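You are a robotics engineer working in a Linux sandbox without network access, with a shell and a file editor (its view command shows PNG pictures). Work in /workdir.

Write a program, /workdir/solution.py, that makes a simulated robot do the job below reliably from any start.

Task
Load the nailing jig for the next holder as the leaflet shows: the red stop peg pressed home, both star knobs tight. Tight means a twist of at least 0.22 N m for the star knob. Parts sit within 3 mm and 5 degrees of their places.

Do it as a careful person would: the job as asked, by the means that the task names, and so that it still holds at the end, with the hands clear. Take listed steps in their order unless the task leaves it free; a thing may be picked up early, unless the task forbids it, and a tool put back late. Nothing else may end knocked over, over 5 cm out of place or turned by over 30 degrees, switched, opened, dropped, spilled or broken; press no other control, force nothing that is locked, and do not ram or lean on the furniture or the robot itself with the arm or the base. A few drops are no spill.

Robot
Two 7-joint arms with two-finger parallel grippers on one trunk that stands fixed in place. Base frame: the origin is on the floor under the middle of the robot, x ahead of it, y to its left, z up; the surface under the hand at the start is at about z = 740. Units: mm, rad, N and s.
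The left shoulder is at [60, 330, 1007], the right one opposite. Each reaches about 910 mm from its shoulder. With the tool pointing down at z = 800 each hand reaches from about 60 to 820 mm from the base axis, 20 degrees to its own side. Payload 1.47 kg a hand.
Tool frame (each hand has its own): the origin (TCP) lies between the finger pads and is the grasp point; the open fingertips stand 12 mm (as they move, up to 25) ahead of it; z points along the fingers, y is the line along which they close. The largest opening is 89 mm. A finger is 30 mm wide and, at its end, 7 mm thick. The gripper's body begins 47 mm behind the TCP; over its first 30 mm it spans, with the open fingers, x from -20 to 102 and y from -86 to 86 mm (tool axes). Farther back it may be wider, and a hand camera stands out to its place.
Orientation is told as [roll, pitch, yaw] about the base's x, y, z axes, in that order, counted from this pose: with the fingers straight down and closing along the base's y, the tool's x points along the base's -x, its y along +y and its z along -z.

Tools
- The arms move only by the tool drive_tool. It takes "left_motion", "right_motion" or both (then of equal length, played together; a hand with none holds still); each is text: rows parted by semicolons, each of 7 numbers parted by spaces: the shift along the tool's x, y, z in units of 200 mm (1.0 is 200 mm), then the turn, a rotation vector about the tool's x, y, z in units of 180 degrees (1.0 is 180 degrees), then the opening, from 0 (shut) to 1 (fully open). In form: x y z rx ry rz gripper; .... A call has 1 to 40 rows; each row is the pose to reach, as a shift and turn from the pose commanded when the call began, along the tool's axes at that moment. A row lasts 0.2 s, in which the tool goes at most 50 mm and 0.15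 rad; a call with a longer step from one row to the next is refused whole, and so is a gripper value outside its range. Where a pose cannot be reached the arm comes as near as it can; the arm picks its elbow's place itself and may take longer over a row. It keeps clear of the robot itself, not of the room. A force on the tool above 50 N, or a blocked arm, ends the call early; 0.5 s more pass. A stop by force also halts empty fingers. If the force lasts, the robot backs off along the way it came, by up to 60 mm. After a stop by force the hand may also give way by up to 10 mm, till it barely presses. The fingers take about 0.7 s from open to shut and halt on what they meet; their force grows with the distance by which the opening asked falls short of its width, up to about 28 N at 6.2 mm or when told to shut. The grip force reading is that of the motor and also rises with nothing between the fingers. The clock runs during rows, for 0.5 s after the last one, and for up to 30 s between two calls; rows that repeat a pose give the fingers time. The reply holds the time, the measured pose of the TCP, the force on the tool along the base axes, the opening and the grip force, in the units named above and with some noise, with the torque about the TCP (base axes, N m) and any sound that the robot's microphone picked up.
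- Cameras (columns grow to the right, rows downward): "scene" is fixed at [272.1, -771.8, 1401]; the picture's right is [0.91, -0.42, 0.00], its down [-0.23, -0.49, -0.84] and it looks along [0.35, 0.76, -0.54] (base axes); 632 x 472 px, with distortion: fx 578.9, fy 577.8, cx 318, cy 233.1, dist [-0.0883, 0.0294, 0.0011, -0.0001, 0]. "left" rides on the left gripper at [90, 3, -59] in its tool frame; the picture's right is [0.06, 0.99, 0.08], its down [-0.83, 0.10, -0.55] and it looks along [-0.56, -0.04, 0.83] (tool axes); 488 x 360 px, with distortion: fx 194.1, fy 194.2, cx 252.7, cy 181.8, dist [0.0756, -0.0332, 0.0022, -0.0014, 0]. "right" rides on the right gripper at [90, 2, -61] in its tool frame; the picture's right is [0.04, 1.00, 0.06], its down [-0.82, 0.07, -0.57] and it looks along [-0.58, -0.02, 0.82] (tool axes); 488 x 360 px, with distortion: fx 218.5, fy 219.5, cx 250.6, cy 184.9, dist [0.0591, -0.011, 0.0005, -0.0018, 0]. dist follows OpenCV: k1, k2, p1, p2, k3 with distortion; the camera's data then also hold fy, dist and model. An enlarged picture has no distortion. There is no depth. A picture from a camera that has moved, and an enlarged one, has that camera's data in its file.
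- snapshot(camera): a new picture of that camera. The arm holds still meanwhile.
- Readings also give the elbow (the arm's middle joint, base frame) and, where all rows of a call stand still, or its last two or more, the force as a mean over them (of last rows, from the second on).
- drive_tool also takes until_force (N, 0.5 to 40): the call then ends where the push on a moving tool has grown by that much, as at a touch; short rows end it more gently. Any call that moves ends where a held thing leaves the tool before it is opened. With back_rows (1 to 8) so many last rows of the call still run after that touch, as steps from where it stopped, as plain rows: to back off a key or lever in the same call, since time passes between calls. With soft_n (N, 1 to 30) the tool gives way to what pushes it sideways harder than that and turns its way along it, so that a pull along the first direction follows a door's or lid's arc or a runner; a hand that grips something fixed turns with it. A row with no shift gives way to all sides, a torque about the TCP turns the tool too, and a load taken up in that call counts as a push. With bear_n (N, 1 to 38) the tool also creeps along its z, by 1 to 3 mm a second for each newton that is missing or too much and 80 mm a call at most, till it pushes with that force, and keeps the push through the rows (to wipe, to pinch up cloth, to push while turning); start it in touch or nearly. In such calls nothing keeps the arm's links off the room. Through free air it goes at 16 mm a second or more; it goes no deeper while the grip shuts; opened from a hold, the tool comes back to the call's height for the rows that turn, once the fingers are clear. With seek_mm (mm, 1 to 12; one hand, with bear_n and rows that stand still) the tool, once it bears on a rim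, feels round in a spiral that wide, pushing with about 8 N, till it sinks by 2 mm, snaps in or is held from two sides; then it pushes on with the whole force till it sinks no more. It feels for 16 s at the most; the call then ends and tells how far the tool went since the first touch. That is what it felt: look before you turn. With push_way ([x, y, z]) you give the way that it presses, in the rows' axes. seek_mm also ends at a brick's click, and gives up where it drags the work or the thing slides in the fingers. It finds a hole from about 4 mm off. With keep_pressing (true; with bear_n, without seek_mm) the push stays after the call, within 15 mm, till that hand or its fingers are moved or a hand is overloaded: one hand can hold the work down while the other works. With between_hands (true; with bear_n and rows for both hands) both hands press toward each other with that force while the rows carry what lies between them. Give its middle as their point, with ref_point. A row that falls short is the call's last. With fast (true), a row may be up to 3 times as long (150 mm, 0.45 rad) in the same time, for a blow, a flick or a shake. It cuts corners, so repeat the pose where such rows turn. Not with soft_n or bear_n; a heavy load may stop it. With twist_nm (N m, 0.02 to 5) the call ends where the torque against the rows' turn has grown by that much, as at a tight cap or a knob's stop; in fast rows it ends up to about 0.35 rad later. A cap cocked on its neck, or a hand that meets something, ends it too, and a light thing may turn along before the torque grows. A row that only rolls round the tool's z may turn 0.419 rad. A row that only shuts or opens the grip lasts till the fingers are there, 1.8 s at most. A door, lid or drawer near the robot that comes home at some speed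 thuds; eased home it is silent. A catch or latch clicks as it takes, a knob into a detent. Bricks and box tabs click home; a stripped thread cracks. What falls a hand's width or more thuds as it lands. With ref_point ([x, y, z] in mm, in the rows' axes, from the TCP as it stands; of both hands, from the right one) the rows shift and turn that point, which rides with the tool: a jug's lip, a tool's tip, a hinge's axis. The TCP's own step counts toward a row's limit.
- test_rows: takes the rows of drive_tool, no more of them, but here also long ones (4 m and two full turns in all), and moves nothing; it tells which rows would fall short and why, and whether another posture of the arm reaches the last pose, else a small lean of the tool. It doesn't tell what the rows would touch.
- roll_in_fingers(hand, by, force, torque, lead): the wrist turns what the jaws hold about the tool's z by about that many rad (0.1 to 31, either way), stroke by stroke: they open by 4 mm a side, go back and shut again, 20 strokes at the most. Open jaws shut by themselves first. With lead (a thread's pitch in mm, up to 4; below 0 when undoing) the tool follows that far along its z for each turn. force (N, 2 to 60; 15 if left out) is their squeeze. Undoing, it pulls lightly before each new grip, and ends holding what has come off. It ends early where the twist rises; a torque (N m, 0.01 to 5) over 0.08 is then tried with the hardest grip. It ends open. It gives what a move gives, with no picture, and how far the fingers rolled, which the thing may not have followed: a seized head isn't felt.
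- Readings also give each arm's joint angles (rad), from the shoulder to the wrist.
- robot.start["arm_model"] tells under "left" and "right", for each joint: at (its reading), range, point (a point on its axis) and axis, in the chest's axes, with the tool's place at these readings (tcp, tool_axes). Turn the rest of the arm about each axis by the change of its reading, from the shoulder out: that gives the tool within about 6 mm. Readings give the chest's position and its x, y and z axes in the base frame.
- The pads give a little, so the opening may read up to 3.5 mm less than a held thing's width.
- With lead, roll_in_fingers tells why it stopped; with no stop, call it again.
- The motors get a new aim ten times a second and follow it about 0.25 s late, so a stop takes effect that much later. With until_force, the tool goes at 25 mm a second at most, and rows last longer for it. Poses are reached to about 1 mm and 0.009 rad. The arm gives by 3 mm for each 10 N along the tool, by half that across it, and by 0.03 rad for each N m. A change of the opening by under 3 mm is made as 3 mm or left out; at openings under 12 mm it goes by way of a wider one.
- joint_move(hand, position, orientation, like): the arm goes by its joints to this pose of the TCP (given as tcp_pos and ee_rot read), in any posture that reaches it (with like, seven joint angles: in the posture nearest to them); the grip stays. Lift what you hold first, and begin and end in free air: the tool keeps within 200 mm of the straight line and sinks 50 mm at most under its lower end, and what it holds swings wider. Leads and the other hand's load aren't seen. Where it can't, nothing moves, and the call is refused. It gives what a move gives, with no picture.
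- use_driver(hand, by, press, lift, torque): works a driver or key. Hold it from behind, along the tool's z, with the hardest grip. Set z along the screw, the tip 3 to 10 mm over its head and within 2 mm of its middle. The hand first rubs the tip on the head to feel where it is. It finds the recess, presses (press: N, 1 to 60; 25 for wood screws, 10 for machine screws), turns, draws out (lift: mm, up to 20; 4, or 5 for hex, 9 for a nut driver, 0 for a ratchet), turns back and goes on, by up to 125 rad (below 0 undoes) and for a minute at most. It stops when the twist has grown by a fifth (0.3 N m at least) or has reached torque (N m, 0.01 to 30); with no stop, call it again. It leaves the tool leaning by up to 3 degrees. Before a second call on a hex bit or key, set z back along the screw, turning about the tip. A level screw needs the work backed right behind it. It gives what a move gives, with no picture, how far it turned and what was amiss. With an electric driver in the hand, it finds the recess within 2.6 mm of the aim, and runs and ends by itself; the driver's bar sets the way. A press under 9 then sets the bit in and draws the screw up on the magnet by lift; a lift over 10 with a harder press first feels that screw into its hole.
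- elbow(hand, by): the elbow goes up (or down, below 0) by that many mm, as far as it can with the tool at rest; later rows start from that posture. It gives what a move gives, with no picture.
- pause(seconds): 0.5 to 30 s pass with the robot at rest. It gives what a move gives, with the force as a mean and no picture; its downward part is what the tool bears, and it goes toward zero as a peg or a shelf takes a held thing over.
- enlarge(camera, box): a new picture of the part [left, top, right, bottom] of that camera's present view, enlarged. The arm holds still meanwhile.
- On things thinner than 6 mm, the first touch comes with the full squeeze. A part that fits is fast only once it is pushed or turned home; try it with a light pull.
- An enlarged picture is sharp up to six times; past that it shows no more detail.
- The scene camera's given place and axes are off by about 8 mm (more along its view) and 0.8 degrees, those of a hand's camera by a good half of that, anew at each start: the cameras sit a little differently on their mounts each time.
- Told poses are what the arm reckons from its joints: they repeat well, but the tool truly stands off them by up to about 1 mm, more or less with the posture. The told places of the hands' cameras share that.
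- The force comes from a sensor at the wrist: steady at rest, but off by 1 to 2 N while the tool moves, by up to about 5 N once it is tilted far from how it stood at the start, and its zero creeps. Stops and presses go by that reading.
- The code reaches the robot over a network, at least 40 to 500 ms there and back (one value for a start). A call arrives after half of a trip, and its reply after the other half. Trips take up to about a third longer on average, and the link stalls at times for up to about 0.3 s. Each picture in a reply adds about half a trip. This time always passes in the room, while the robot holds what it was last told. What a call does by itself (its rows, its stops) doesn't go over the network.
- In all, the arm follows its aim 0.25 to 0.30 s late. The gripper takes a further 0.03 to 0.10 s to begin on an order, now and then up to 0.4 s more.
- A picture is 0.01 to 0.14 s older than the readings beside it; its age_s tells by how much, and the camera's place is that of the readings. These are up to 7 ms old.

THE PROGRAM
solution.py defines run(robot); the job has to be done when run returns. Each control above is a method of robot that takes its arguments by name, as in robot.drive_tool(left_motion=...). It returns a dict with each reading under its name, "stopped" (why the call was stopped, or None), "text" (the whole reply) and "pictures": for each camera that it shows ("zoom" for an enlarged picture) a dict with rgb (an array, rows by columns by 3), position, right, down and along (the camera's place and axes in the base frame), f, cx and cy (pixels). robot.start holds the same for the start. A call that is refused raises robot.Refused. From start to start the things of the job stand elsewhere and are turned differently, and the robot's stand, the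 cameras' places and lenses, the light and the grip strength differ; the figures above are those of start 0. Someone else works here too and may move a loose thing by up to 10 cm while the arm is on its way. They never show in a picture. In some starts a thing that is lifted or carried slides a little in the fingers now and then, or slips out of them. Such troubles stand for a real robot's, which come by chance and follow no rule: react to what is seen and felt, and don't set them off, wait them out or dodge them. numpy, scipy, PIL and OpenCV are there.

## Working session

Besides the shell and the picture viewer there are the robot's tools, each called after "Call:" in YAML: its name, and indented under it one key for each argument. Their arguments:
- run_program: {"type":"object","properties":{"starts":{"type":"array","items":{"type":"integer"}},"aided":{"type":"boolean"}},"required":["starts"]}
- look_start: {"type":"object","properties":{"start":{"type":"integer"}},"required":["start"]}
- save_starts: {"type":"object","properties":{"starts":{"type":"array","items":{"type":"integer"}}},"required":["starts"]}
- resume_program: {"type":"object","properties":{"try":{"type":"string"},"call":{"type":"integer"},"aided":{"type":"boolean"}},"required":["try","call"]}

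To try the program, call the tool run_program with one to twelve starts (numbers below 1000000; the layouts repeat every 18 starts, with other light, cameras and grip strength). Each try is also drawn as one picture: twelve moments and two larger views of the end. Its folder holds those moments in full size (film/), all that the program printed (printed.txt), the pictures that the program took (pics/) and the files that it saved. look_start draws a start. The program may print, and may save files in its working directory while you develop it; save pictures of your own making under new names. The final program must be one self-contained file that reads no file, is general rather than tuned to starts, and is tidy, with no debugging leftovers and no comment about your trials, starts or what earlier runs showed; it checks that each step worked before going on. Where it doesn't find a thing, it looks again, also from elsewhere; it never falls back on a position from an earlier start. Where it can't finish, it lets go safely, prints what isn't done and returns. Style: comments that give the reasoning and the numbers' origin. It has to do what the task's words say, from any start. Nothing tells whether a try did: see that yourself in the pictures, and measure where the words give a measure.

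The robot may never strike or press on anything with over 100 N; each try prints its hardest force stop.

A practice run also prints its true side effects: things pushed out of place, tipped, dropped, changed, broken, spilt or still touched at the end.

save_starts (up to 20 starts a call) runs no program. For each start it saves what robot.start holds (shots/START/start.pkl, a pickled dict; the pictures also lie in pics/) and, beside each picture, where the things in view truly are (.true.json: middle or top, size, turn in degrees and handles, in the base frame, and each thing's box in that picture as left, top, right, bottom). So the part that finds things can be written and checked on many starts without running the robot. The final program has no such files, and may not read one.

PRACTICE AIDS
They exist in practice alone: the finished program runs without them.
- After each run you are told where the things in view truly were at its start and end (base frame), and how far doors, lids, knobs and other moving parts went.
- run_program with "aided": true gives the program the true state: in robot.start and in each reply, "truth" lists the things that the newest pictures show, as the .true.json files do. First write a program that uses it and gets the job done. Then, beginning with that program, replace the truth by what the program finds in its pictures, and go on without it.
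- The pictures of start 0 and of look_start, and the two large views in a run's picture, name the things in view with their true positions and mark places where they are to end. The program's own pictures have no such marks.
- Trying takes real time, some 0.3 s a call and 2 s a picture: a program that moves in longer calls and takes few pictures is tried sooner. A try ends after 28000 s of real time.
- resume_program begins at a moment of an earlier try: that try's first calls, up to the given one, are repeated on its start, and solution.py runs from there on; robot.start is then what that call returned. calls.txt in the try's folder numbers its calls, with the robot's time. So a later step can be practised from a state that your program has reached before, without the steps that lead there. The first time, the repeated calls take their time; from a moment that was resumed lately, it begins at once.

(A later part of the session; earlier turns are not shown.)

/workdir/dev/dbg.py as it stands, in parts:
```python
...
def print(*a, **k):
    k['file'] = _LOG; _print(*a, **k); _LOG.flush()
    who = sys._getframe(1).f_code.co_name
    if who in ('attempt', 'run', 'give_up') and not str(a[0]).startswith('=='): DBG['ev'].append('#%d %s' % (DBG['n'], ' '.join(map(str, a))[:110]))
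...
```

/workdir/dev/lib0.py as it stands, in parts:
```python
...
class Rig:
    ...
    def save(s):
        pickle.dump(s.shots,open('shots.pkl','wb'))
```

View /workdir/runs/066_start167/film.png

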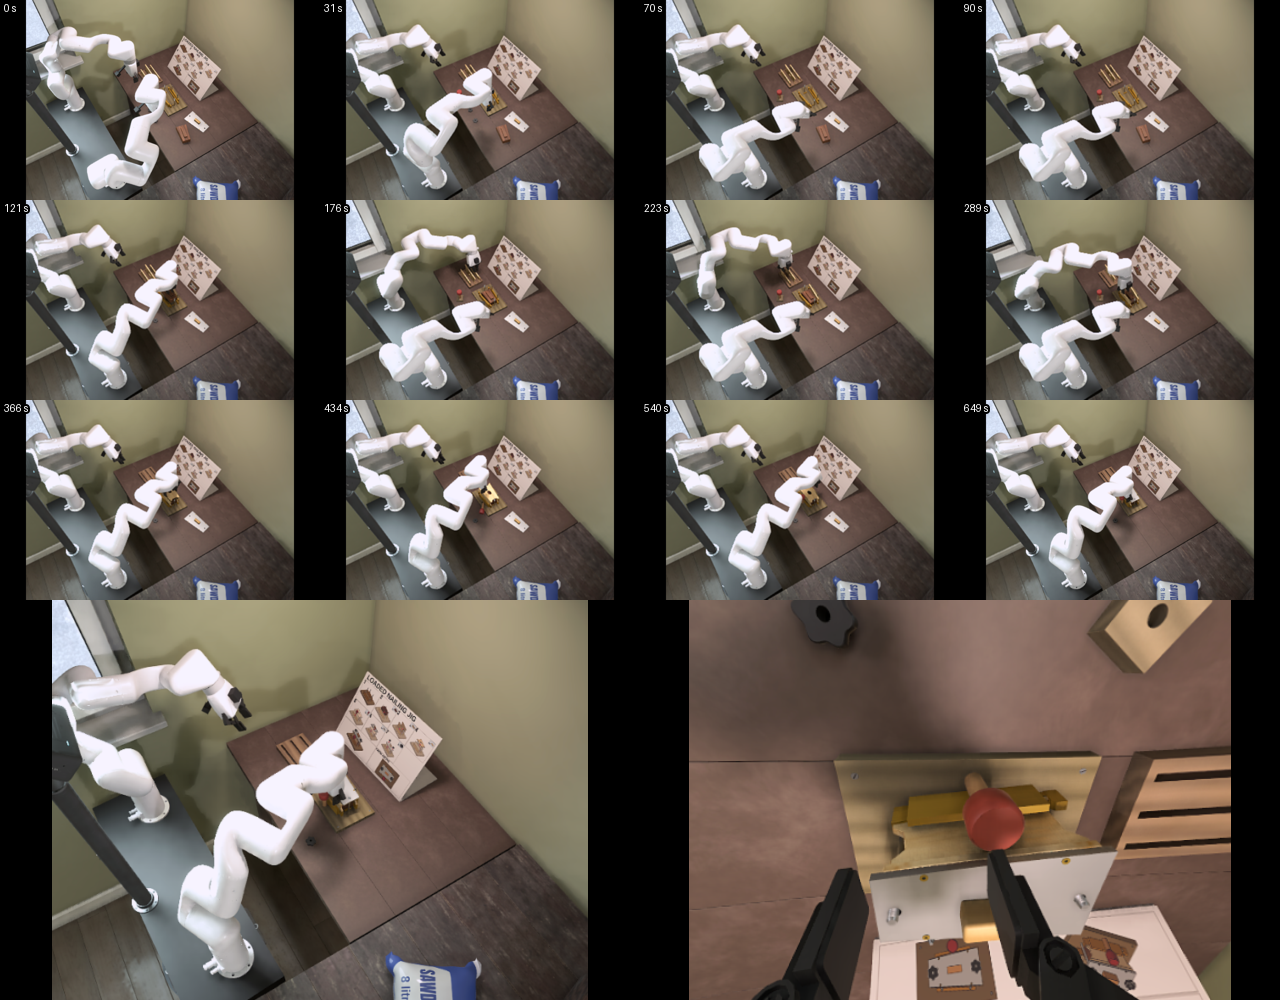

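```bash
cd /workdir; cat dev/src/p7_job.py
```

```text
# --------------------------------------------------------------------------
# The job
# --------------------------------------------------------------------------
class Job(Bench):
    """The leaflet's steps, each with its check, and what to do when one fails."""

    def __init__(self, robot):
        super().__init__(robot)
        self.begun = False
        self.fastened = []                 # names of parts, once for each time that they proved fast
        self.homes = {}                    # kind: the pose from which one was last taken
        self.mishap = None                 # the kind that fell or jammed since the jig was examined
        self.searches = 0                  # of the whole table, in vain, for the part that is due
        self.chance = np.random.default_rng(0)

    def seat(self, part):
        return self.jig.pose @ scaled(part.seat, self.scale)

    def ways(self, part, body=None):
        return Ways(self.arms, part, self.jig, self.room(body), self.table,
                    lambda: self.chance.random() * self.failures)

    def begin(self):
        """Find all things first: each one is also in the way of the hands."""
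        (left, right), views = zip(*map(self.calibrate, self.arms))
        # The two arms differ by up to 3 mm, and by up to 1 % in the scale.
        self.anchor = left.pose @ step_of(six_of(inv(left.pose) @ right.pose) / 2)
        self.jig = Body(SHAPES["jig"], self.anchor, (left.scale + right.scale) / 2)
        self.find_leaflet(views)
        for kind in ("core", "guide", "knob", "side", "peg"):
            self.stock(kind, thorough=False)
        self.begun = True

    def forget(self, body, stray=False):
        """A body is not where it was thought to be."""
        body.stray = body.stray or stray
        self.loose = [other for other in self.loose if other is not body]
        self.seated = {name: other for name, other in self.seated.items() if other is not body}
        self.fastened = [name for name in self.fastened if name in self.seated]
        self.missed[body.kind] = body

    # ---- taking ----
    def take(self, way, body):
        """Look once more from just behind the grip, go in by touch and shut the fingers."""
        arm, grip = way.arm, way.grip
        if not arm.go(back(body.pose @ grip.tool, 35), until_force=5):
            raise Trouble("the hand met something")
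        if self.sight(arm, body) < SEEN or tilt_of(body.pose @ grip.tool) > tilt_of(arm.tool) + 15:
            raise Trouble("it is no longer where it was")
        arm.go(back(body.pose @ grip.tool, 30), 10, until_force=5)
        arm.feel(body.pose @ grip.tool, 5, 2.5)
        if (inv(body.pose @ grip.tool) @ arm.tool)[2, 3] < -3:
            raise Trouble("the fingers met something")
        arm.open_to(0)
        # The pads give: the opening may read 3.5 mm less than the width.
        if not max(grip.width - 4.5, 4) < arm.opening < grip.width + 3:
            arm.open_to(way.opening)
            raise Trouble("the fingers missed it")
        pose = inv(arm.tool) @ body.pose
        pose[1, 3] -= (pose @ grip.tool)[1, 3]         # the pads centre it
        arm.load, arm.grip = Body(body.shape, pose, self.scale, arm), grip

    def pick(self, way, body):
        """Take a loose part and lift it; a tight seat may hold it with up to 35 N."""
        arm = way.arm
        self.park(self.other(arm))
        self.travel(arm, back(body.pose @ way.grip.tool, 35))
        arm.open_to(way.opening)
        self.forget(body)                              # should this fail, it is looked for anew
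        if self.size_up(way, body, -EX) < SEEN or tilt_of(body.pose @ way.grip.tool) > STEEPEST + 5:
            raise Trouble("it is no longer where it was")
        self.take(way, body)
        if not body.stray:
            self.homes[body.kind] = body.pose
        if not arm.go(raised(arm.aim, 40), 15, until_force=35):
            self.release(arm, way.opening)
            raise Trouble("it is stuck")
        return arm

    def fetch(self, part):
        """Pick up a part of this kind and give the arm that holds it; or else make it easier to get at."""
        bodies = list(filter(self.on_jig, self.lying(part.kind))) or self.lying(part.kind)
        self.searches = 0 if bodies else self.searches + 1
        if not bodies:
            raise Trouble("it is not to be found")
        choices = [(self.ways(part, body), body) for body in bodies]
        for plan in (Ways.straight, Ways.roundabout):
            # One that has fallen goes first, as it may lie on the other.
            options = [(not body.stray, *plan(ways, body.pose), body) for ways, body in choices]
            for *_, way, body in sorted(options, key=itemgetter(0, 1)):
                if way:
                    return self.pick(way, body)
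        ways, body = max(choices, key=lambda choice: choice[1].stray)
        # A finger needs 25 mm of room beside the part, a knuckle 50 mm.
        stroke, own = ways.shoving(body), Obstacles(body.surface(3.0))
        gap = 25 if stroke and self.failures < 4 else 50
        cleared = self.clear(part.kind, lambda other: not own.miss(other.surface(3.0), gap))
        self.forget(body, stray=bool(stroke))
        if stroke and not cleared:
            body.pose = shift(*stroke.track[-1]) @ body.pose
            self.shove(*stroke)
        if self.failures > 2 and self.lying(part.kind):
            return self.fetch(part)                    # its twin, then: the fingers go in by touch
        raise Trouble("no hand can get at it as it lies")

    def shove(self, arm, start, track, dragging):
        """Fingers that drag bear on the part with many times its weight; those that push stay clear
        of what is below them."""
        self.visit(arm, raised(start, 25))
        arm.open_to(0)
        if arm.go(raised(start, 25), until_force=4):
            touched = arm.feel(raised(start, -5 * dragging), 2)
            if not dragging:
                arm.go(raised(arm.aim, 2 * touched))
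                arm.feel(shift(*track[-1]) @ arm.aim, 4, 2.5)
            elif touched:
                for step in np.diff(track, axis=0):
                    if not arm.go(shift(*step) @ arm.aim, 8, bear_n=5, push_way=(-arm.aim[2, :3]).tolist()):
                        break
        arm.go(raised(arm.aim, 60), 15)

    def slides(self, arm):
        """How the load may have slid between the pads, out to their very tips, and swung; held by
        tapered edges, also turned."""
        pads, shifts = shift(0, 0, tip_ahead(arm.opening) - 7), shift(0, 0, 7.5) @ grid((13.5, 0, 18), 1.5)
        moves = [shifts @ pads @ turn(EY, pitch) @ turn(EZ, roll) @ inv(pads)
                 for pitch in range(-18, 19, 2) for roll in (range(-4, 5, 2) if arm.opening > 42 else [0])]
        return inv(arm.load.pose) @ np.concatenate(moves) @ arm.load.pose

    def hand_over(self, giver, way):
        """Pass the load to the other hand, which looks at it first; gives that arm."""
        taker, meeting = way.arm, way.pose @ giver.grip.tool
        self.visit(giver, meeting)
        giver.go(meeting)
        body = self.body(giver.load.kind, giver.tool @ giver.load.pose)
        taker.open_to(way.opening)
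        taker.swing(back(way.pose @ way.grip.tool, 110))
        if self.size_up(way, body, 3 * giver.tool[:3, 2] - EX + EZ, self.slides(giver)) < SEEN:
            raise Trouble("the other hand does not see it")
        if differ(inv(giver.tool) @ body.pose, inv(giver.grip.tool), 9, 7):
            giver.load.pose = inv(giver.tool) @ body.pose
            giver.grip = giver.true_grip()
            raise Trouble("it has slid too far for the grip that the other hand meant to take")
        self.take(way, body)
        self.release(giver, giver.opening + 14)
        giver.go(back(giver.aim, 70), 20)
        return taker

    def regrip(self, arm, ways):
        """Pass the load on if only the other hand can seat it; gives the arm that then holds it."""
        way = not ways.placing(arm, arm.grip) and ways.passing(arm, arm.grip)[1]
        return self.hand_over(arm, way) if way else arm

    # ---- putting ----
    def measure(self, arm):
        """How the load sits in the fingers."""
        if self.gauge(arm, arm.load, self.slides(arm), gliding(arm.load, EY, 2, 2)) < SEEN:
            raise Trouble("it is not in the fingers as it was")

    def lower(self, part, way, ways):
        """Bring the load over its seat and down until it touches; if that is too soon, up again
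        and down a little to one side."""
        def goal():
            return self.jig.pose @ seat @ inv(arm.load.pose)
        arm, seat = way.arm, inv(self.jig.pose) @ way.pose
        self.visit(arm, way.pose @ way.grip.tool)
        self.measure(arm)
        over = arm.drawn_in(raised(goal(), ways.rise + 6), 40)
        if over is None or not ways.room.let_by(arm, way.pose @ inv(arm.load.pose), arm.opening + 4, (0.6, 2)):
            arm.grip = arm.true_grip()
            raise Trouble("it has slid too far to be seated in the way that was meant")
        if np.linalg.norm((arm.aim - goal())[:2, 3]) > 4:
            arm.go(over, 15, until_force=part.force)
        # The guide's holes have play enough for its edge to catch on a pin: it slants away from them.
        slant = shift(*-1.2 * self.jig.pose[:3, 1] * (part.kind == "guide"))
        # A step aside is about twice what the pictures may err by.
        for x, y in ((0, 0), (0, 0), (1.2, 0), (-1.2, 0), (0, 1.2), (0, -1.2)):
            arm.go(raised(goal(), part.hover), 10, until_force=part.force)
            self.measure(arm)
            arm.go(shift(x, y, part.hover) @ goal(), 10, until_force=part.force)
            if not arm.feel(shift(x, y, -3) @ slant @ goal(), part.force):
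                arm.go(raised(arm.aim, 2), 5)          # or the hand would spring down as the fingers open
            if (arm.tool - goal())[2, 3] < part.short and (part.kind != "knob" or self.engage(arm)):
                return
            arm.go(raised(arm.aim, 6), 10)
        self.mishap = part.kind
        raise Trouble("it does not go into its seat")

    def release(self, arm, opening):
        """Let go and draw back; gives the load as it then stands."""
        body = self.body(arm.load.kind, arm.tool @ arm.load.pose)
        arm.load = None
        arm.open_to(opening)
        arm.go(back(arm.aim, 40), 10)
        return body

    def resting_places(self, arm, room):
        """Where such a part stood before; else clear spots of the table, with the hand above it, first
        those between the arms. The fingertips may reach below it, so it hangs a little clear."""
        load = arm.load
        if load.kind in self.homes:
            yield from self.homes.pop(load.kind) @ np.array(TURNS[load.kind])
        up = max(np.r_[np.eye(3), -np.eye(3)], key=lambda axis: -axis @ load.pose[2, :3])
        rest = inv(frame(np.roll(up, 1), np.cross(up, np.roll(up, 1)), up, [0, 0, 0]))
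        points = load.shape.surface(4.0) * self.scale
        height = self.table - apply(rest, points)[:, 2].min()
        for (gap, clear), y, x, yaw in product([(45, 4), (25, 4), (12, 15)], sorted(range(-360, 361, 40), key=abs),
                                               range(470, 720, 40), range(0, 360, 90)):
            pose = shift(x, y, height + clear) @ turn(EZ, yaw) @ rest
            if on_table(self.jig, apply(pose, points)) and room.miss(apply(raised(pose, gap), points), gap):
                yield pose

    def put_down(self, arm):
        """Set the load down by touch, outside the jig. It may settle, so it is then looked for anew."""
        ways, arm.grip = self.ways(self.waiting(arm.load.kind)[0]), arm.true_grip()
        places = (ways.access(arm, arm.grip, pose) for pose in self.resting_places(arm, ways.room))
        way = next(filter(None, places), None)
        if way is None:
            raise Trouble("there is no room to put it down")
        goal = way.pose @ arm.grip.tool
        self.visit(arm, goal)
        if arm.go(raised(goal, 40), until_force=4):
            arm.feel(raised(goal, -20), 4)
        self.forget(self.release(arm, way.opening), stray=True)

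    def examine(self, arm, part):
        """Look at a part in the jig: its shift (mm) and turn (degrees) from its seat, or None."""
        body = self.seated[part.name]
        before = body.pose
        if self.gauge(arm, body, grid((6, 6, 6), 1.2), spread(2, 2), [self.seat(part)]) < SEEN:
            body.pose = before
            return None
        off = inv(self.seat(part)) @ body.pose
        turned = min(np.linalg.norm(six_of(off @ alike)[3:]) for alike in TURNS[part.kind])
        return off[:3, 3], angle(off[:3, 2], EZ) if part.kind in ("peg", "knob") else np.degrees(turned)

    def confirm(self, arm, part):
        """A part that is not in its seat counts as loose again. The task allows 3 mm and 5 degrees;
        the pictures are good to about 0.7 mm and 0.5 degrees. A peg stands proud until it is pressed;
        a guide that is not flat would squeeze the face slat aside."""
        body, most = self.seated[part.name], 1.3 if part.kind == "guide" else 3.5
        for _ in range(2):
            found = self.examine(arm, part)
            if found and np.linalg.norm(found[0][:2 if part.kind == "peg" else 3]) < 2.3 and found[1] < most:
                return
            self.visit(arm, self.over_jig(arm))
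        self.forget(body, stray=True)
        if found:
            self.loose.append(body)
        raise Trouble("the %s is not in its seat" % part.name)

    def over_jig(self, arm):
        """A pose from which the camera sees all of the jig."""
        return pointing_down(*self.jig.pose[:2, 3] - (20, 0), self.table + 200, 10 * arm.sign)

    def review(self):
        """See that a mishap has not shifted the parts that no others hold down."""
        self.mishap = None
        self.visit(self.right, self.over_jig(self.right))
        for part in reversed(PARTS):
            if part.name in self.seated and part.kind not in ("peg", "knob"):
                self.confirm(self.right, part)
                if part.kind in ("face", "guide"):
                    break

    def clear(self, due, hinders):
        """Move one part that is in the way of the kind that is due to a free spot; True if it was done."""
        for body in self.loose:
            if body.kind != due and self.waiting(body.kind) and hinders(body):
                ways = self.ways(self.waiting(body.kind)[0], body)
                way = ways.straight(body.pose)[1] or ways.roundabout(body.pose)[1]
                if way:
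                    body.stray = True                  # so that it is not put back there
                    self.put_down(self.regrip(self.pick(way, body), ways))
                    self.stock(body.kind)
                    return True
        return False

    def load(self, part):
        """Bring a part into its seat, from wherever it is: on the table, or still in a hand."""
        arm = next((arm for arm in self.arms if arm.load), None)
        if arm and arm.load.kind != part.kind:
            arm = self.put_down(arm)
        if arm is None:
            # What has fallen is found first, or it would be taken for the part that it covers.
            found = [self.stock(kind) for kind in dict.fromkeys([self.mishap or part.kind, part.kind])]
            if self.mishap and all(found):
                self.review()
            self.clear(part.kind, lambda body: body.stray and self.on_jig(body))
            arm = self.fetch(part)
        ways = self.ways(part)
        arm = self.regrip(arm, ways)
        way = ways.placing(arm, arm.grip)
        if way is None:
            self.put_down(arm)
            raise Trouble("as it was held it could not be seated")
        self.lower(part, way, ways)
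        self.seated[part.name] = self.release(arm, way.opening)
        if part.kind != "knob":                        # that one was tried with a pull
            self.confirm(arm, part)

    # ---- fastening ----
    def upright_over(self, body, place, width, yaws, arms=()):
        """The easier arm, and its tool pose with the fingertips at this place on the body."""
        options = [(arm, back(place @ turn(EZ, yaw) @ DOWN, tip_ahead(width)))
                   for arm in arms or self.arms for yaw in yaws]
        room = self.room(body)
        for arm, tool in sorted(options, key=lambda option: strain(*option)):
            if arm.posture(raised(tool, 40)) is not None and room.let_by(arm, tool, width + 14):
                return arm, tool
        raise Trouble("no hand can get at it")

    def press(self, part):
        """Press the peg home with the shut fingers; gripped, it would slide up between them."""
        top = raised(self.seat(part), PEG_TOP * self.scale)
        arm, tool = self.upright_over(self.seated[part.name], top, 0, range(0, 360, 15))
        self.visit(arm, raised(tool, 35))
        arm.open_to(0)
        arm.go(raised(tool, 14), 10, until_force=3)
        touched = arm.feel(raised(tool, -5), 3)
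        # The arm gives way under the push, sideways too, which would cock the peg in its hole.
        # So the push grows in steps, and each one takes back the drift and yields to the side force
        # of the last. Push fits take up to 35 N; the robot stops at 50 N.
        rest, start, moved, snapped = arm.rest_force(), arm.tool, np.zeros(3), False
        for _ in range(25 if touched else 0):
            push, drift = arm.read("ft_force") - rest, (arm.tool - start) @ (0, 0, tip_ahead(0), 1)
            firm = push[2] > 25 if snapped else push[2] > 40 and np.linalg.norm(push[:2]) < 3
            if firm or (arm.tool - tool)[2, 3] < -5:
                break
            step = np.r_[0.2 * push[:2] - 0.8 * drift[:2], -np.clip(0.5 * (43 - push[2]), 0, 3.5)]
            reply = arm.drive([shift(*step) @ arm.aim] * 3)
            moved += step
            snapped = snapped or "snap" in reply["text"]
            if reply["stopped"]:
                break
        arm.go(shift(*-moved) @ arm.aim, 8)
        arm.go(raised(tool, 40))
        arm.open_to(60)
        found = self.examine(arm, part)
        # Unpressed it stands 5 mm proud. Where the pictures don't show it, the sound has to do.
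        if not (found[0][2] < 1.5 + snapped if found else snapped):
            self.confirm(arm, part)
            raise Trouble("it has not gone home")
        self.fastened.append(part.name)

    def nudge(self, arm, x):
        """Push the face slat's near edge with the side of the shut fingers, which is 16 mm from their
        middle; True if it comes up against something firm about where its seat is."""
        edge = self.seat(FACE) @ scaled(shift(0, -FACE_HALF, -SLAT_THICK / 2) @ turn(EZ, TAPER), self.scale)
        _, start = self.upright_over(self.seated[FACE.name], edge @ shift(x, -16 - 10), 0, (90, 270), [arm])
        ahead, firm = edge[:3, 1], False
        self.visit(arm, raised(start, 35))
        arm.open_to(0)
        if arm.go(raised(start, 20), 10, until_force=3) and not arm.feel(start, 3):
            firm = arm.feel(shift(*14 * ahead) @ start, 4, 0.6) and (arm.tool - start)[:3, 3] @ ahead > 9
            arm.go(start, 5)
        arm.go(raised(start, 40))
        arm.open_to(60)
        return firm

    def align(self, guide):
        """As the guide comes down it may squeeze the face slat toward the peg, which leans aside for
        it; lengthwise the studs hold it. Only its near edge then shows, from the robot's side. If that
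        juts out by over half of the 3 mm allowed, push it back opposite each of the two pins."""
        arm, body = self.right, self.seated[FACE.name]
        self.visit(arm, self.over_jig(arm))
        seen = self.gauge(arm, body, grid((0, 6, 0), 0.6), spread([0.5, 2, 0.3], [0.2, 0.2, 1.5]))
        if seen < SEEN or (inv(self.seat(FACE)) @ body.pose)[1, 3] < -1.6:
            if not all([self.nudge(arm, x * self.scale) for x in PINS]):
                raise Trouble("it does not come up against the pins")
        self.fastened.append(guide.name)

    def engage(self, arm):
        """Start the knob on its stud under a light push, and try it with a light pull: the fingers
        must not open before the thread holds it."""
        start, knob = arm.aim, arm.aim @ arm.load.pose
        free = 165 + arm.sign * np.degrees(arm.read("joint angles")[6])      # what the wrist can still turn
        path = [knob @ turn(EZ, -yaw) @ inv(arm.load.pose) for yaw in np.arange(0, min(free, 300), 8)]
        arm.drive(path, bear_n=5)
        low = arm.tool
        arm.feel(raised(arm.aim, 9), 9, 1.0)
        if (arm.tool - low)[2, 3] < 3.5:
            arm.go(low, 5)
            return True
        arm.drive([raised(pose, 9) for pose in path[::-1] + [start]], until_force=9)
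        return False

    def tighten(self, part):
        """Turn a knob until the wrist feels the twist, and see that it is down on the guide."""
        knob, width = self.seated[part.name], 35.5 * self.scale
        place = shift(*self.seat(part)[:2, 3], knob.pose[2, 3] + 4) @ turn(EZ, yaw_of(knob.pose))
        arm, tool = self.upright_over(knob, place, width, range(0, 360, 60))
        self.visit(arm, raised(tool, 20))
        arm.open_to(width + 14)
        arm.go(raised(tool, 20), 10, until_force=4)
        arm.feel(tool, 4)
        arm.open_to(0)
        gripped, firm, rolled = abs(arm.opening - width) < 4, False, 0.0
        # It takes about five turns, of which one call makes three. The twist asked for is well over
        # the 0.22 N m of the task, as the wrist feels it only to some 0.05 N m.
        for _ in range(5 if gripped else 0):
            reply = arm.call("roll_in_fingers", hand=arm.side, by=25.0, torque=0.33, lead=1.5 * self.scale)
            arm.aim = arm.tool
            firm, rolled = "torque asked for" in reply["text"], rolled + reply["fingers rolled"]
            if firm:
                break
        arm.open_to(width + 14)
        arm.go(raised(arm.aim, 40), 10)
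        found = self.examine(arm, part)
        if not gripped and not found:
            self.forget(knob, stray=True)
        # Half a radian may be the fingers settling on the lobes. More than that may have drawn the
        # guide down from under the other knob, whose second try then counts no longer.
        if rolled > 0.6:
            self.fastened = list(dict.fromkeys(self.fastened))
        if not firm or (found and found[0][2] > 3):
            raise Trouble("it is not tight on the guide")
        self.fastened.append(part.name)

    # ---- the whole ----
    def steps(self):
        """What is still to do, in the leaflet's order: (name, action)."""
        if not self.begun:
            yield "find the jig", self.begin
        for part in PARTS:
            if part.name not in self.seated:
                yield "seat the " + part.name, partial(self.load, part)
            if part.kind == "peg" and part.name not in self.fastened:
                yield "press the stop peg home", partial(self.press, part)
            if part.kind == "guide" and part.name not in self.fastened:
                yield "align the face slat under the guide", partial(self.align, part)
            if part.kind == "knob" and part.name not in self.fastened:
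                yield "tighten the " + part.name, partial(self.tighten, part)
        for part in PARTS:
            if part.kind == "knob" and self.fastened.count(part.name) < 2:
                yield "try the %s again" % part.name, partial(self.tighten, part)

    def recover(self, let_go):
        """Note what has fallen, back empty hands off, and if asked put down what is held."""
        self.left.call("pause", seconds=1.5)           # emptied fingers shut, what fell comes to rest
        for arm in self.arms:
            arm.aim = arm.tool
            if arm.load and arm.opening < 3:
                self.forget(self.body(arm.load.kind, arm.tool @ arm.load.pose), stray=True)
                arm.load, self.mishap = None, arm.load.kind
            if not arm.load and self.headroom(arm, arm.tool) < 100:
                arm.go(back(arm.aim, 50), 15, until_force=10)
        for arm in self.arms:
            if arm.load and let_go:
                self.put_down(arm)

    def attempt(self, name, action):
        """True if the action worked; else tell why not."""
        try:
            action()
            return True
        except (Trouble, self.left.robot.Refused, ValueError) as trouble:     # the last: a fit broke down
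            print("Could not %s: %s." % (name, trouble))
            return False

    def run(self):
        """A step gets twelve tries in a row, and the fifteen steps about four each on the whole.
        A part that fails twice as it is held is put down and taken anew. One that three searches
        miss, one from each side that the table is surveyed from, is given up as lost."""
        for _ in range(60):
            step = next(self.steps(), None)
            if step is None or self.failures == 12 or self.searches == 3:
                break
            self.failures = 0 if self.attempt(*step) else self.failures + 1
            if self.failures:
                self.attempt("get clear", partial(self.recover, self.failures % 2 == 0))
        for arm in self.arms:
            if arm.load:
                self.attempt("let go", partial(self.put_down, arm))
        for arm in self.arms:
            self.attempt("take the %s hand away" % arm.side, partial(self.park, arm))
        undone = [name for name, _ in self.steps()]
        print("Not done: %s." % "; ".join(undone) if undone else "The jig is loaded.")


def run(robot):
    Job(robot).run()
```

```bash
cd /workdir; cat dev/src/p6_bench.py
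```

```text
# --------------------------------------------------------------------------
# Moving about the table, and finding what is on it
# --------------------------------------------------------------------------
SEEN = 0.35     # support for a thing that is there is 0.5 to 0.9, for chance edges up to 0.3
IN_SLOT = spread([2, 0.7, 0.7], [2, 0.5, 0.3])     # a slat in the rack can slide lengthwise and lean


class Bench:
    """The two arms and what they know of the things on the table."""

    def __init__(self, robot):
        readings = dict(robot.start)
        self.arms = self.left, self.right = [Arm(robot, readings, side) for side in ("left", "right")]
        self.jig = self.leaflet = None
        self.anchor = None                 # the jig's pose as it was measured while empty
        self.seated = {}                   # name: the body in that seat
        self.loose = []                    # parts that lie about, and the rack and the peg's block
        self.missed = {}                   # kind: the body as it was last known
        self.failures = 0                  # in the step at hand

    @property
    def scale(self):
        return self.jig.scale

    @property
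    def table(self):
        return self.jig.pose[2, 3] - PLATE_THICK * self.scale

    def body(self, kind, pose):
        return Body(SHAPES[kind], pose, self.scale)

    def lying(self, kind):
        """The loose bodies of this kind that are known."""
        return [body for body in self.loose if body.kind == kind]

    def waiting(self, kind):
        """The seats for this kind that are still empty."""
        return [part for part in PARTS if part.kind == kind and part.name not in self.seated]

    def things(self, but=None):
        """All that is known to stand on the table."""
        return [body for body in (self.jig, *self.seated.values(), *self.loose) if body not in (None, but)]

    def room(self, but=None):
        """What the hands must keep off."""
        points = [self.leaflet.surface(2.5)] + [thing.surface(1.5) for thing in self.things(but)]
        return Obstacles(np.concatenate(points), [shift(0, 0, self.table), self.left.wall])

    def on_jig(self, body):
        """Whether any of it is over the seats, which span 200 by 140 mm of the plate."""
        return np.all(np.abs(apply(inv(self.jig.pose), body.surface(4.0))[:, :2]) < (100, 70), axis=1).any()

    # ---- moving ----
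    def other(self, arm):
        return self.arms[arm is self.left]

    def headroom(self, arm, tool):
        """By how much the hand and its load pass over all things at this pose. Until the table is
        measured it is taken 20 mm higher than the task tells."""
        return apply(tool, arm.bulk())[:, 2].min() - (self.table if self.jig else 760.0) - OVER_ALL

    def aloft(self, arm, tool, extra=0.0):
        """The pose raised over all things; if need be, drawn in to the shoulder and off the wall."""
        tool = raised(tool, max(0.0, extra - self.headroom(arm, tool)))
        # Near the ends of the wrist's turn there is no plain posture, yet the arm may stand there.
        for aside, roll in product((0, 40), repeat=2):
            pose = arm.drawn_in(shift(*aside * arm.wall[:3, 2]) @ tool @ turn(EZ, roll), 120)
            if pose is not None:
                return pose @ turn(EZ, -roll)
        raise Trouble("a pose is out of the %s arm's reach" % arm.side)

    def travel(self, arm, goal):
        """Up, and over to above the goal; higher if the hand would dip as its joints swing, and
        further from the wall if it would come within 25 mm of it."""
        start, extra, aside = arm.aim, 0.0, 0.0
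        for _ in range(4):
            up, over = (self.aloft(arm, shift(*aside * arm.wall[:3, 2]) @ pose, extra) for pose in (start, goal))
            if aside or up[2, 3] > arm.aim[2, 3] + 2:
                arm.go(up)
            joints = arm.posture(over)
            if joints is None:
                break
            path = [arm.chain(q)[0] for q in np.linspace(arm.read("joint angles"), joints, 12)]
            dip = -min(self.headroom(arm, tool) for tool in path)
            near = 25 - min(apply(inv(arm.wall) @ tool, arm.bulk())[:, 2].min() for tool in path)
            if dip < 10 and near < 0:
                break
            extra, aside = extra + max(dip, 0), aside + (near > 0) * (near + 10)
        if differ(arm.tool, over, 2, 1):
            arm.swing(over)
        if aside:
            arm.go(self.aloft(arm, goal), until_force=8)

    def park(self, arm):
        """Out of the other arm's way, with the camera turned to the jig."""
        goal = pointing_down(450, 250 * arm.sign, 1070, -45 * arm.sign) @ turn(EY, -28)
        if differ(arm.tool, goal, 10, 5):
            self.travel(arm, goal)

    def visit(self, arm, goal):
        """Bring this hand over the goal, with the other one out of its way."""
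        self.park(self.other(arm))
        self.travel(arm, goal)

    # ---- looking ----
    def pictures(self, arm, points=None, margin=5.0, count=1):
        """Up to count views of these points, or one of all that the camera sees."""
        boxes = [[0, 0, *arm.lens["rgb"].shape[1::-1]]] if points is None else arm.boxes(points, margin, count)
        return [View(arm, self.arms, arm.call("enlarge", camera=arm.side, box=box)["pictures"]["zoom"])
                for box in boxes]

    def look(self, arm, bodies, margin, count):
        """Enlarged pictures of all that shows of these bodies."""
        outlook = Outlook(arm, self.arms)
        points = np.concatenate([outlook.visible(body, self.things(), 3.0)[1] for body in bodies])
        return self.pictures(arm, apply(outlook.camera, points) if len(points) else None, margin, count)

    def survey(self, arm):
        """From here the camera sees the arm's half of the table and the jig; after a failure, from
        another side."""
        x, y, yaw = [(500, 200, 0), (540, 120, 20), (480, 270, -25)][self.failures % 3]
        self.visit(arm, pointing_down(x, y * arm.sign, 1060, yaw * arm.sign))

    def calibrate(self, arm):
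        """Find the jig, and with it and the fingers the camera's true place on the hand; gives the
        jig as this arm reckons it, and the widest view of it."""
        self.jig, arm.fix = None, np.eye(4)
        self.survey(arm)
        own = [self.pictures(arm, apply(arm.tool, [0, s * 47, 5]), 22)[0] for s in (-1, 1)]
        fingers = own[1].fingers = own[0].fingers
        moves = arm.mount @ grid((15, 15, 24), (1, 1, 3)) @ inv(arm.mount)
        choose(own, fingers, scan(own, fingers, moves, cell=1.2), spread(3, 0.5), (), (2.5, 1.5, 1.0, 0.7))
        arm.fix = inv(arm.mount) @ inv(fingers.pose) @ arm.mount
        fingers.pose = np.eye(4)
        views = self.pictures(arm) + own
        # Its plate lies on the table, at about z = 740, and its pins are on the side away from the robot.
        found = [(score, Body(SHAPES["jig"], pose, scale)) for scale in (0.93, 0.97, 1.01)
                 for score, pose in search(views[0], Body(SHAPES["jig"], shift(0, 0, 740 + PLATE_THICK), scale),
                                           np.arange(-120, -59, 2.0), (540, -180), (780, 180), 1)]
        jig = max(found, key=FIRST)[1]
        free = {jig: spread(10, [0.2, 0.2, 2])}
        fit(views, free, reaches=(6, 4, 3, 2), calibrate=True, spacing=2.5)
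        # Seen from three sides, the mount's errors differ from those of the jig's place. One view
        # left its height and scale open by some 15 mm.
        for yaw in (0, 135, 270):
            arm.swing(pointing_down(590, 10 * arm.sign, 970, yaw * arm.sign))
            views = self.look(arm, [jig], 10, 1) + views
            fit(views, free, reaches=(16, 12, 9, 6, 4, 2.5, 1.5, 0.8), calibrate=True, spacing=2.5)
        if support(views[:3], jig) < 0.5:
            raise Trouble("the jig is not to be seen")
        self.jig = jig
        # It is screwed to the table, whose left end, 480 mm from it, stands at the wall.
        self.left.wall = self.right.wall = jig.pose @ shift(-490) @ turn(EY, 90)
        return jig, min(views, key=lambda view: view.f)

    def sight(self, arm, body, count=2, moves=None, aside=()):
        """Look closely at a body and put its pose right; gives how well it is borne out."""
        views, others = [*self.look(arm, [body], 9 if moves is None else 20, count), *aside], self.things(body)
        moves = grid(2.4 * body.play[:3], 1.2) if moves is None else moves
        leans = leanings(body) if body.racked and aside else [np.eye(4)]
        poses = [pose for lean in leans for pose in scan(views, body, lean @ moves, others)]
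        return choose(views, body, [body.pose, *poses], body.play, others)

    def size_up(self, way, body, free_side, moves=None):
        """The same for a part that the hand is about to take. A slat that is to go between the fingers
        shows edge on, which hides how far off it is; so the hand first looks from a step aside."""
        arm, here = way.arm, way.arm.aim
        if way.grip.width > 2 * SLAT_THICK:
            return self.sight(arm, body, 2, moves)
        arm.go(self.aloft(arm, here @ shift(0, np.copysign(80, here[:3, 1] @ free_side))), until_force=8)
        aside = self.look(arm, [body], 20, 1)
        arm.go(here)
        score = self.sight(arm, body, 2, moves, aside)
        body.play = spread([2, 0.5, 2], [2, 1, 0.3])
        return score

    def reckon(self, pose):
        """Take the jig, with all that is seated in it, to stand at this pose."""
        for body in self.seated.values():
            body.pose = pose @ inv(self.jig.pose) @ body.pose
        self.jig.pose = pose

    def gauge(self, arm, body, moves, uncertain, also=()):
        """The same for a part in or over the jig, and for the jig, which each arm in each posture
        reckons to be up to 3 mm elsewhere.

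        A load may hide most of the jig from its own hand. So the parked hand looks on from the side:
        wherever its camera truly is, it sees how the two stand to each other.
        """
        own = self.look(arm, [body], 10, 2) + self.look(arm, [self.jig], 6, 1)
        aside, = self.look(self.other(arm), [body, self.jig], 8, 1)
        jig, hiding, others = self.body("jig", self.anchor), [body, *self.things(self.jig)], self.things(body)
        jig.play = spread(1.5, [0.2, 0.2, 0.4])
        places = [self.anchor, *scan(own, jig, grid((4.5, 4.5, 3), 0.75), hiding, 1.0)]
        plain = choose([aside], jig, places[:1], spread(3, 0.3), hiding, (6, 4, 2.5, 1.5, 1.0)) > SEEN + 0.1
        views, eye = own + [aside] if plain else own, inv(jig.pose) @ aside.told
        choose(own, jig, places, jig.play, hiding)
        self.reckon(jig.pose)
        aside.told, aside.play = jig.pose @ eye, spread(0.1, 0.01)
        choose(views, body, [body.pose, *also, *scan(views, body, moves, others)], uncertain, others)
        # Now both together, from each place where the hand's own camera might see the jig.
        pose, aside.play, results = body.pose, spread(3, 0.3), []
        for place in places:
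            body.pose, jig.pose, aside.told, aside.slack = pose, place, place @ eye, np.eye(4)
            fit(views, {body: uncertain, jig: jig.play}, hiding)
            score = support(views, body, [jig, *hiding])
            results.append((score + support(own, jig, hiding), score, body.pose, jig.pose))
        _, score, pose, place = max(results, key=FIRST)
        self.reckon(place)
        body.pose = pose
        return score

    # ---- finding ----
    def find_leaflet(self, views):
        """Its lower edge, 4 mm over the table behind the jig, is the line of some 440 mm along which
        the pictures turn bright. It leans back by 30 degrees; to be safe it is taken steeper."""
        images, found = [view.without([self.jig]).mean(2) for view in views], []
        for yaw in np.arange(-20, 20, 0.5):
            corner = self.jig.pose @ shift(0, 115, 4 - PLATE_THICK * self.scale) @ turn(EZ, yaw) @ shift(-360)
            tops = np.array([view.top_view(image, corner, (10, 1), (72, 120))
                             for view, image in zip(views, images)])
            steps = np.nansum(np.clip(tops[:, 4:] - tops[:, :-4], -30, 30), 0)
            sums = cv2.blur(steps, (44, 1), borderType=cv2.BORDER_CONSTANT)
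            y, x = np.unravel_index(sums.argmax(), sums.shape)
            found.append((sums[y, x], corner @ shift(10 * x, y) @ turn(EX, -25)))
        self.leaflet = Body(SHAPES["leaflet"], max(found, key=FIRST)[1])

    def find_resting(self, arm, kind, count):
        """Find things of a kind that stand as they should on this arm's side, until count are known."""
        self.survey(arm)
        wide, known, found = self.pictures(arm), self.things(), []
        yaws = {"peg": [0.0], "knob": range(0, 60, 6), "rack": range(-180, 0, 4)}
        rest = self.body(kind, shift(0, 0, self.table + BLOCK_TOP * self.scale * (kind == "peg")))
        low, high = sorted([-120 * arm.sign, 460 * arm.sign])        # all of the table that it reaches
        guesses = 36 if kind == "core" else 12                       # it has nearly the table's colour
        for score, pose in search(wide[0], rest, yaws.get(kind, range(-180, 180, 4)),
                                  (370, low), (830, high), guesses, known):
            body = self.body(kind, pose)
            body.play = gliding(body, EZ, 2.5, 3)
            found.append((score + choose(wide, body, [pose], body.play, known, (4, 2.5, 1.5)), body))
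        found = [(self.sight(arm, body, 1), body) for _, body in sorted(found, key=FIRST)[-count - 2:]]
        least = SEEN - 0.05 if kind == "rack" else SEEN + 0.08       # slats hide a third of the rack
        for score, body in sorted(found, key=FIRST, reverse=True):
            alike = self.lying(kind)
            if score > least and len(alike) < count and all(differ(body.pose, b.pose, 20, 360) for b in alike):
                self.loose.append(body)
                if kind == "peg":
                    self.find_block(arm, body)

    def find_block(self, arm, peg):
        """The peg stands in the middle of a block; find how that is turned."""
        self.loose = [body for body in self.loose if body.kind != "block"]
        block = self.body("block", shift(*peg.pose[:2, 3], self.table))
        block.play = gliding(block, EZ, 2, 4)
        choose(self.look(arm, [block], 15, 1), block, [block.pose @ turn(EZ, yaw) for yaw in range(0, 90, 8)],
               block.play, self.things())
        self.loose.append(block)

    def find_racked(self, arm):
        """Find the rack, and which slat stands in which slot, and which way round."""
        before, self.loose = self.loose, [body for body in self.loose if not body.racked]
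        self.find_resting(arm, "rack", 1)
        if not self.lying("rack"):
            self.loose = before
            return
        rack, = self.lying("rack")
        rack.racked = True
        views = self.pictures(arm, apply(rack.pose, [(x, y, z) for x, y in oblong(90, 60) for z in (0, 90)]), 5, 2)
        for slot in (-1, 0, 1):
            results = []
            for (kind, half, taper), flip in product([("side", SIDE_HALF, SIDE_TAPER), ("face", FACE_HALF, TAPER)],
                                                     (0, 180)):
                pose = shift(0, slot * SLOT_PITCH, SLOT_FLOOR + half) @ turn(EZ, flip) @ turn(EY, taper)
                slat = self.body(kind, rack.pose @ scaled(pose @ UPRIGHT, self.scale))
                poses = [slat.pose @ lean @ shift(x) for lean in leanings(slat) for x in (0, -3, 3)]
                results.append((choose(views, slat, poses, IN_SLOT, self.things(), (2, 1.2, 0.8)), slat))
            score, slat = max(results, key=FIRST)
            if score > SEEN and all(differ(slat.pose, other.pose, 15, 360) for other in self.lying(slat.kind)):
                slat.racked = True
                self.loose.append(slat)

    def is_there(self, arm, body, aside):
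        """Look closely at a body that may lie anyhow. Its long edges fit about as well further along,
        end for end, or on those of another thing; so its ends have to show too."""
        leeway = np.ptp(body.shape.corners()[:, 0]) / 5
        views, others, poses = self.look(arm, [body], leeway, 2), self.things(), []
        for pose, yaw in product((body.pose, levelled(body.pose)), (0, 180)):
            body.pose = pose @ turn(EZ, yaw)
            poses += [body.pose, *scan(views, body, grid((leeway, 6, 6), 1.2), others, count=2)]
        score = choose(views + aside, body, poses, body.play, others)
        ends = support(views + aside, body, others, crosswise=True)
        # The views leave its distance open by some mm, but it cannot lie in the table.
        sunk, ray = self.table - body.surface(3.0)[:, 2].min(), (views[0].camera - body.pose)[:3, 3]
        body.pose = shift(*ray * max(sunk, 0.0) / ray[2]) @ body.pose
        return score > SEEN + 0.1 and ends > SEEN - 0.05 and sunk < 6

    def scour(self, kind, spot):
        """Find a part that lies anyhow, on anything, within some 120 mm of a spot: it is where the
        pictures show depth that neither the table nor a known thing explains."""
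        arm = self.left if spot[1] > 0 else self.right
        stand = np.clip(spot, (400, -430), (760, arm.wall[1, 3] - 220))      # within reach
        x, y = stand - arm.shoulder[:2]
        tool = pointing_down(*stand, self.table + 210, np.degrees(np.arctan2(y, x)) + 30 * arm.sign)
        tool = self.aloft(arm, tool @ shift(-20)) @ shift(35)
        self.visit(arm, tool)
        views = []
        for x, y in ((0, 0), (-30, 0), (0, 30), (30, 0), (0, -30)):
            arm.go(tool @ shift(x, y))
            views += self.pictures(arm, [*spot, self.table + 30], 125)
        for slat in self.lying("side") + self.lying("face"):
            if slat.racked and np.linalg.norm(slat.pose[:2, 3] - spot) < 120:      # what fell may have tipped it
                choose(views, slat, slat.pose @ leanings(slat), IN_SLOT, self.things(slat), (2, 1.2, 0.8))
        points = relief(views, self.table + np.arange(-12.0, 150.0))
        x, y, _ = apply(inv(self.leaflet.pose), points).T
        leaflet = (np.abs(x) < 280) & (y > -3)
        points = points[(points[:, 2] > self.table + 3.5) & (self.room().tree.query(points)[0] > 4) & ~leaflet]
        body, others = self.body(kind, np.eye(4)), self.things()
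        body.stray = True
        for clump in clumps(points, np.ptp(body.shape.corners(), axis=0).max() / 2, 3):
            poses = matches(clump, body, self.table, 8)
            if (poses and choose(views[:3], body, poses, spread(3, 3), others, (4, 3, 2, 1.2)) > SEEN - 0.1
                    and self.is_there(arm, body, views[1:4])):
                # As a slat topples, its top edge goes farthest.
                x, y, _ = body.pose[:3, 3] - apply(self.missed.get(kind, body).pose, -80 * EY)
                body.pose = max(body.pose @ TURNS[kind], key=lambda pose: pose[:3, 1] @ (x, y, 10))
                self.loose.append(body)
                return

    def stock(self, kind, thorough=True):
        """Look, from one place after another, until all loose parts of this kind are known."""
        last, count = self.missed.get(kind, self.jig), len(self.waiting(kind))
        arms = self.arms if kind in ("side", "face", "peg") else self.arms[::-1]
        usual = [partial(self.find_racked, arm) if kind in ("side", "face")
                 else partial(self.find_resting, arm, kind, count) for arm in arms]
        # The spots cover the table within reach; the search spreads from where the part was last.
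        spots = sorted([last.pose[:2, 3], *product((470, 600, 730), range(-375, 376, 150))],
                       key=lambda spot: np.linalg.norm(spot - last.pose[:2, 3]))
        anyhow = [partial(self.scour, kind, spot) for spot in spots if thorough]
        for look in anyhow[:3] + usual + anyhow[3:] if last.stray else usual + anyhow:
            if len(self.lying(kind)) < count:
                look()
        return len(self.lying(kind)) >= count
```

```bash
cd /workdir; cat dev/lg.sh; cat dev/st.py; cut -c1-170 runs/066_start167/log.txt | sed -n 1,20p; wc -l runs/066_start167/log.txt; python - <<'E'
from PIL import Image
import glob
fs=sorted(glob.glob('/workdir/runs/066_start167/film/*.png'))
ims=[Image.open(f) for f in fs]
print(ims[0].size)
W,H=ims[0].size
box=(int(W*.3),int(H*.25),int(W*.8),int(H*.8))
w,h=box[2]-box[0],box[3]-box[1]
s=1.5
out=Image.new('RGB',(int(w*s)*4,int(h*s)*3))
for i,im in enumerate(ims):
    out.paste(im.crop(box).resize((int(w*s),int(h*s)),Image.LANCZOS),((i%4)*int(w*s),(i//4)*int(h*s)))
out.save('/workdir/dev/a.png')
E
```

```text
#!/bin/bash
# lg.sh run from to : compact log between call numbers
awk -v a=$2 -v b=$3 '{ if (match($0,/#[0-9]+/)) n=substr($0,RSTART+1,RLENGTH-1)+0; if (n>=a && n<=b && $0 !~ /SUMMARY/) print }' /workdir/runs/$1*/log.txt | grep -v "^  fit.*${4:-.}" | sed -E 's/drive<//; s/<(load|attempt|<lambda>|_dattempt)//g; s/ov\/[^ ]*//; s/ +/ /g; s/\[ /[/g; s/ \]/]/g; s/\{.until_force.: ([0-9.]+)\}/uf\1/; s/stopped in row ([0-9]+) \((left|right) hand\):/r\1/; s/ M \[[^]]*\]//; s/ gf [0-9.-]+//' | cut -c1-${W:-210}
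# st.py run pattern... : stack overlays into a.png
import sys,glob,numpy as np
from PIL import Image
run=glob.glob('/workdir/runs/'+sys.argv[1]+'*')[0]
fs=[f for p in sys.argv[2:] for f in sorted(glob.glob(run+'/ov/'+p+'*'))]
ims=[Image.open(f) for f in fs]; W=1952; x=y=0; pos=[]
for i in ims:
    if x+i.width>W and x: x=0;y+=360
    pos.append((x,y)); x+=i.width
o=Image.new('RGB',(max(p[0]+i.width for p,i in zip(pos,ims)),y+360))
from PIL import ImageDraw
for p,i,f in zip(pos,ims,fs): o.paste(i,p); ImageDraw.Draw(o).text((p[0]+3,p[1]+3),f.split('/')[-1],fill=(255,255,0))
o.save('/workdir/dev/a.png'); print([f.split('/')[-1] for f in fs])
== step 0 find the jig call #2 cpu 0
   #3 t6 r swing<travel<park<visit [ 449.7 -249.4 1069.8] yaw 45.2 tilt 28.1 F [0.1 0.2 0.3] M [-0.04  0.03  0.  ] op 88.9 gf 0.1  
   #4 t8 l swing<travel<visit<survey [ 499.8  199.  1060.6] yaw 0.0 tilt 0.0 F [ 0.3 -0.1  0. ] M [0.01 0.05 0.  ] op 88.9 gf 0.0  
  see #6 calibrate fingers 0.80 at [ 503.1  198.7 1059.9] yaw 180.0 moved [-3.27 -0.26  0.67] [ 0.28 -0.14  0.04] ov/006_calibrate_fingers_0.jpg
  fit #7 calibrate jig 0.61 at [663.4 -22.3 757.1] yaw -92.81 s 0.9600 moved [ 0.3  -0.55 -1.18] [ 0.03  0.02 -0.81]
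   #8 t12 l swing<calibrate<begin<attempt [589.6  11.  971. ] yaw 0.2 tilt 0.0 F [-0.3  0.2  0.5] M [-0.03 -0.04  0.  ] op 88.9 gf 0.1  
  fit #9 calibrate jig 0.72 at [664.7 -21.2 755.5] yaw -92.82 s 0.9612 moved [-1.1   1.25 -1.64] [-0.1   0.1  -0.01]
   #10 t17 l swing<calibrate<begin<attempt [589.8  10.6 970.2] yaw 134.8 tilt 0.2 F [0.2 0.3 0.1] M [-0.04  0.03  0.  ] op 88.9 gf 0.0  
  fit #11 calibrate jig 0.73 at [663.8 -20.9 757.3] yaw -92.85 s 0.9567 moved [-0.32 -0.98  1.81] [-0.09  0.12 -0.03]
   #12 t21 l swing<calibrate<begin<attempt [590.2   9.9 970.1] yaw -90.1 tilt 0.2 F [0.2 0.3 0.4] M [-0.04  0.03 -0.01] op 88.9 gf 0.0  
  fit #13 calibrate jig 0.80 at [663.7 -21.2 757.7] yaw -92.92 s 0.9555 moved [ 0.3  -0.11  0.45] [ 0.04 -0.2  -0.07]
   #14 t24 l swing<travel<park<visit [ 449.9  249.7 1069.4] yaw -44.9 tilt 28.0 F [0.3 0.2 0.1] M [-0.03  0.07 -0.04] op 88.9 gf 0.1  
   #15 t31 r swing<travel<visit<survey [ 499.9 -199.8 1060.4] yaw 0.0 tilt 0.1 F [0.1 0.1 0.1] M [-0.01  0.02  0.01] op 88.9 gf 0.1  
  see #17 calibrate fingers 0.80 at [ 500.8 -203.3 1059.8] yaw -179.9 moved [-0.88 -3.54  0.56] [-0.25 -0.18 -0.08] ov/017_calibrate_fingers_5.jpg
  fit #18 calibrate jig 0.66 at [663.  -20.7 757.1] yaw -93.00 s 0.9599 moved [-1.18 -1.1  -1.19] [ 0.05 -0.09  1.  ]
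   #19 t35 r swing<calibrate<begin<attempt [590.5 -11.4 970.7] yaw -0.1 tilt 0.1 F [-0.5  0.1  0.1] M [-0.01 -0.07  0.  ] op 88.9 gf 0.0  
  fit #20 calibrate jig 0.75 at [663.9 -22.5 756.7] yaw -93.14 s 0.9587 moved [ 1.75  1.01 -0.44] [-0.02 -0.12 -0.15]
   #21 t40 r swing<calibrate<begin<attempt [589.9 -10.3 970. ] yaw -135.0 tilt 0.2 F [-0.3  0.  -0.2] M [-0.01 -0.04  0.01] op 88.9 gf 0.0  
  fit #22 calibrate jig 0.78 at [663.4 -21.7 756.6] yaw -93.21 s 0.9586 moved [-0.8  -0.59 -0.04] [-0.16  0.19 -0.06]
   #23 t44 r swing<calibrate<begin<attempt [589.7  -9.9 970.1] yaw 90.1 tilt 0.0 F [ 0.  -0.2  0.1] M [0.03 0.   0.  ] op 88.9 gf 0.0  
389 runs/066_start167/log.txt
(640, 400)
```

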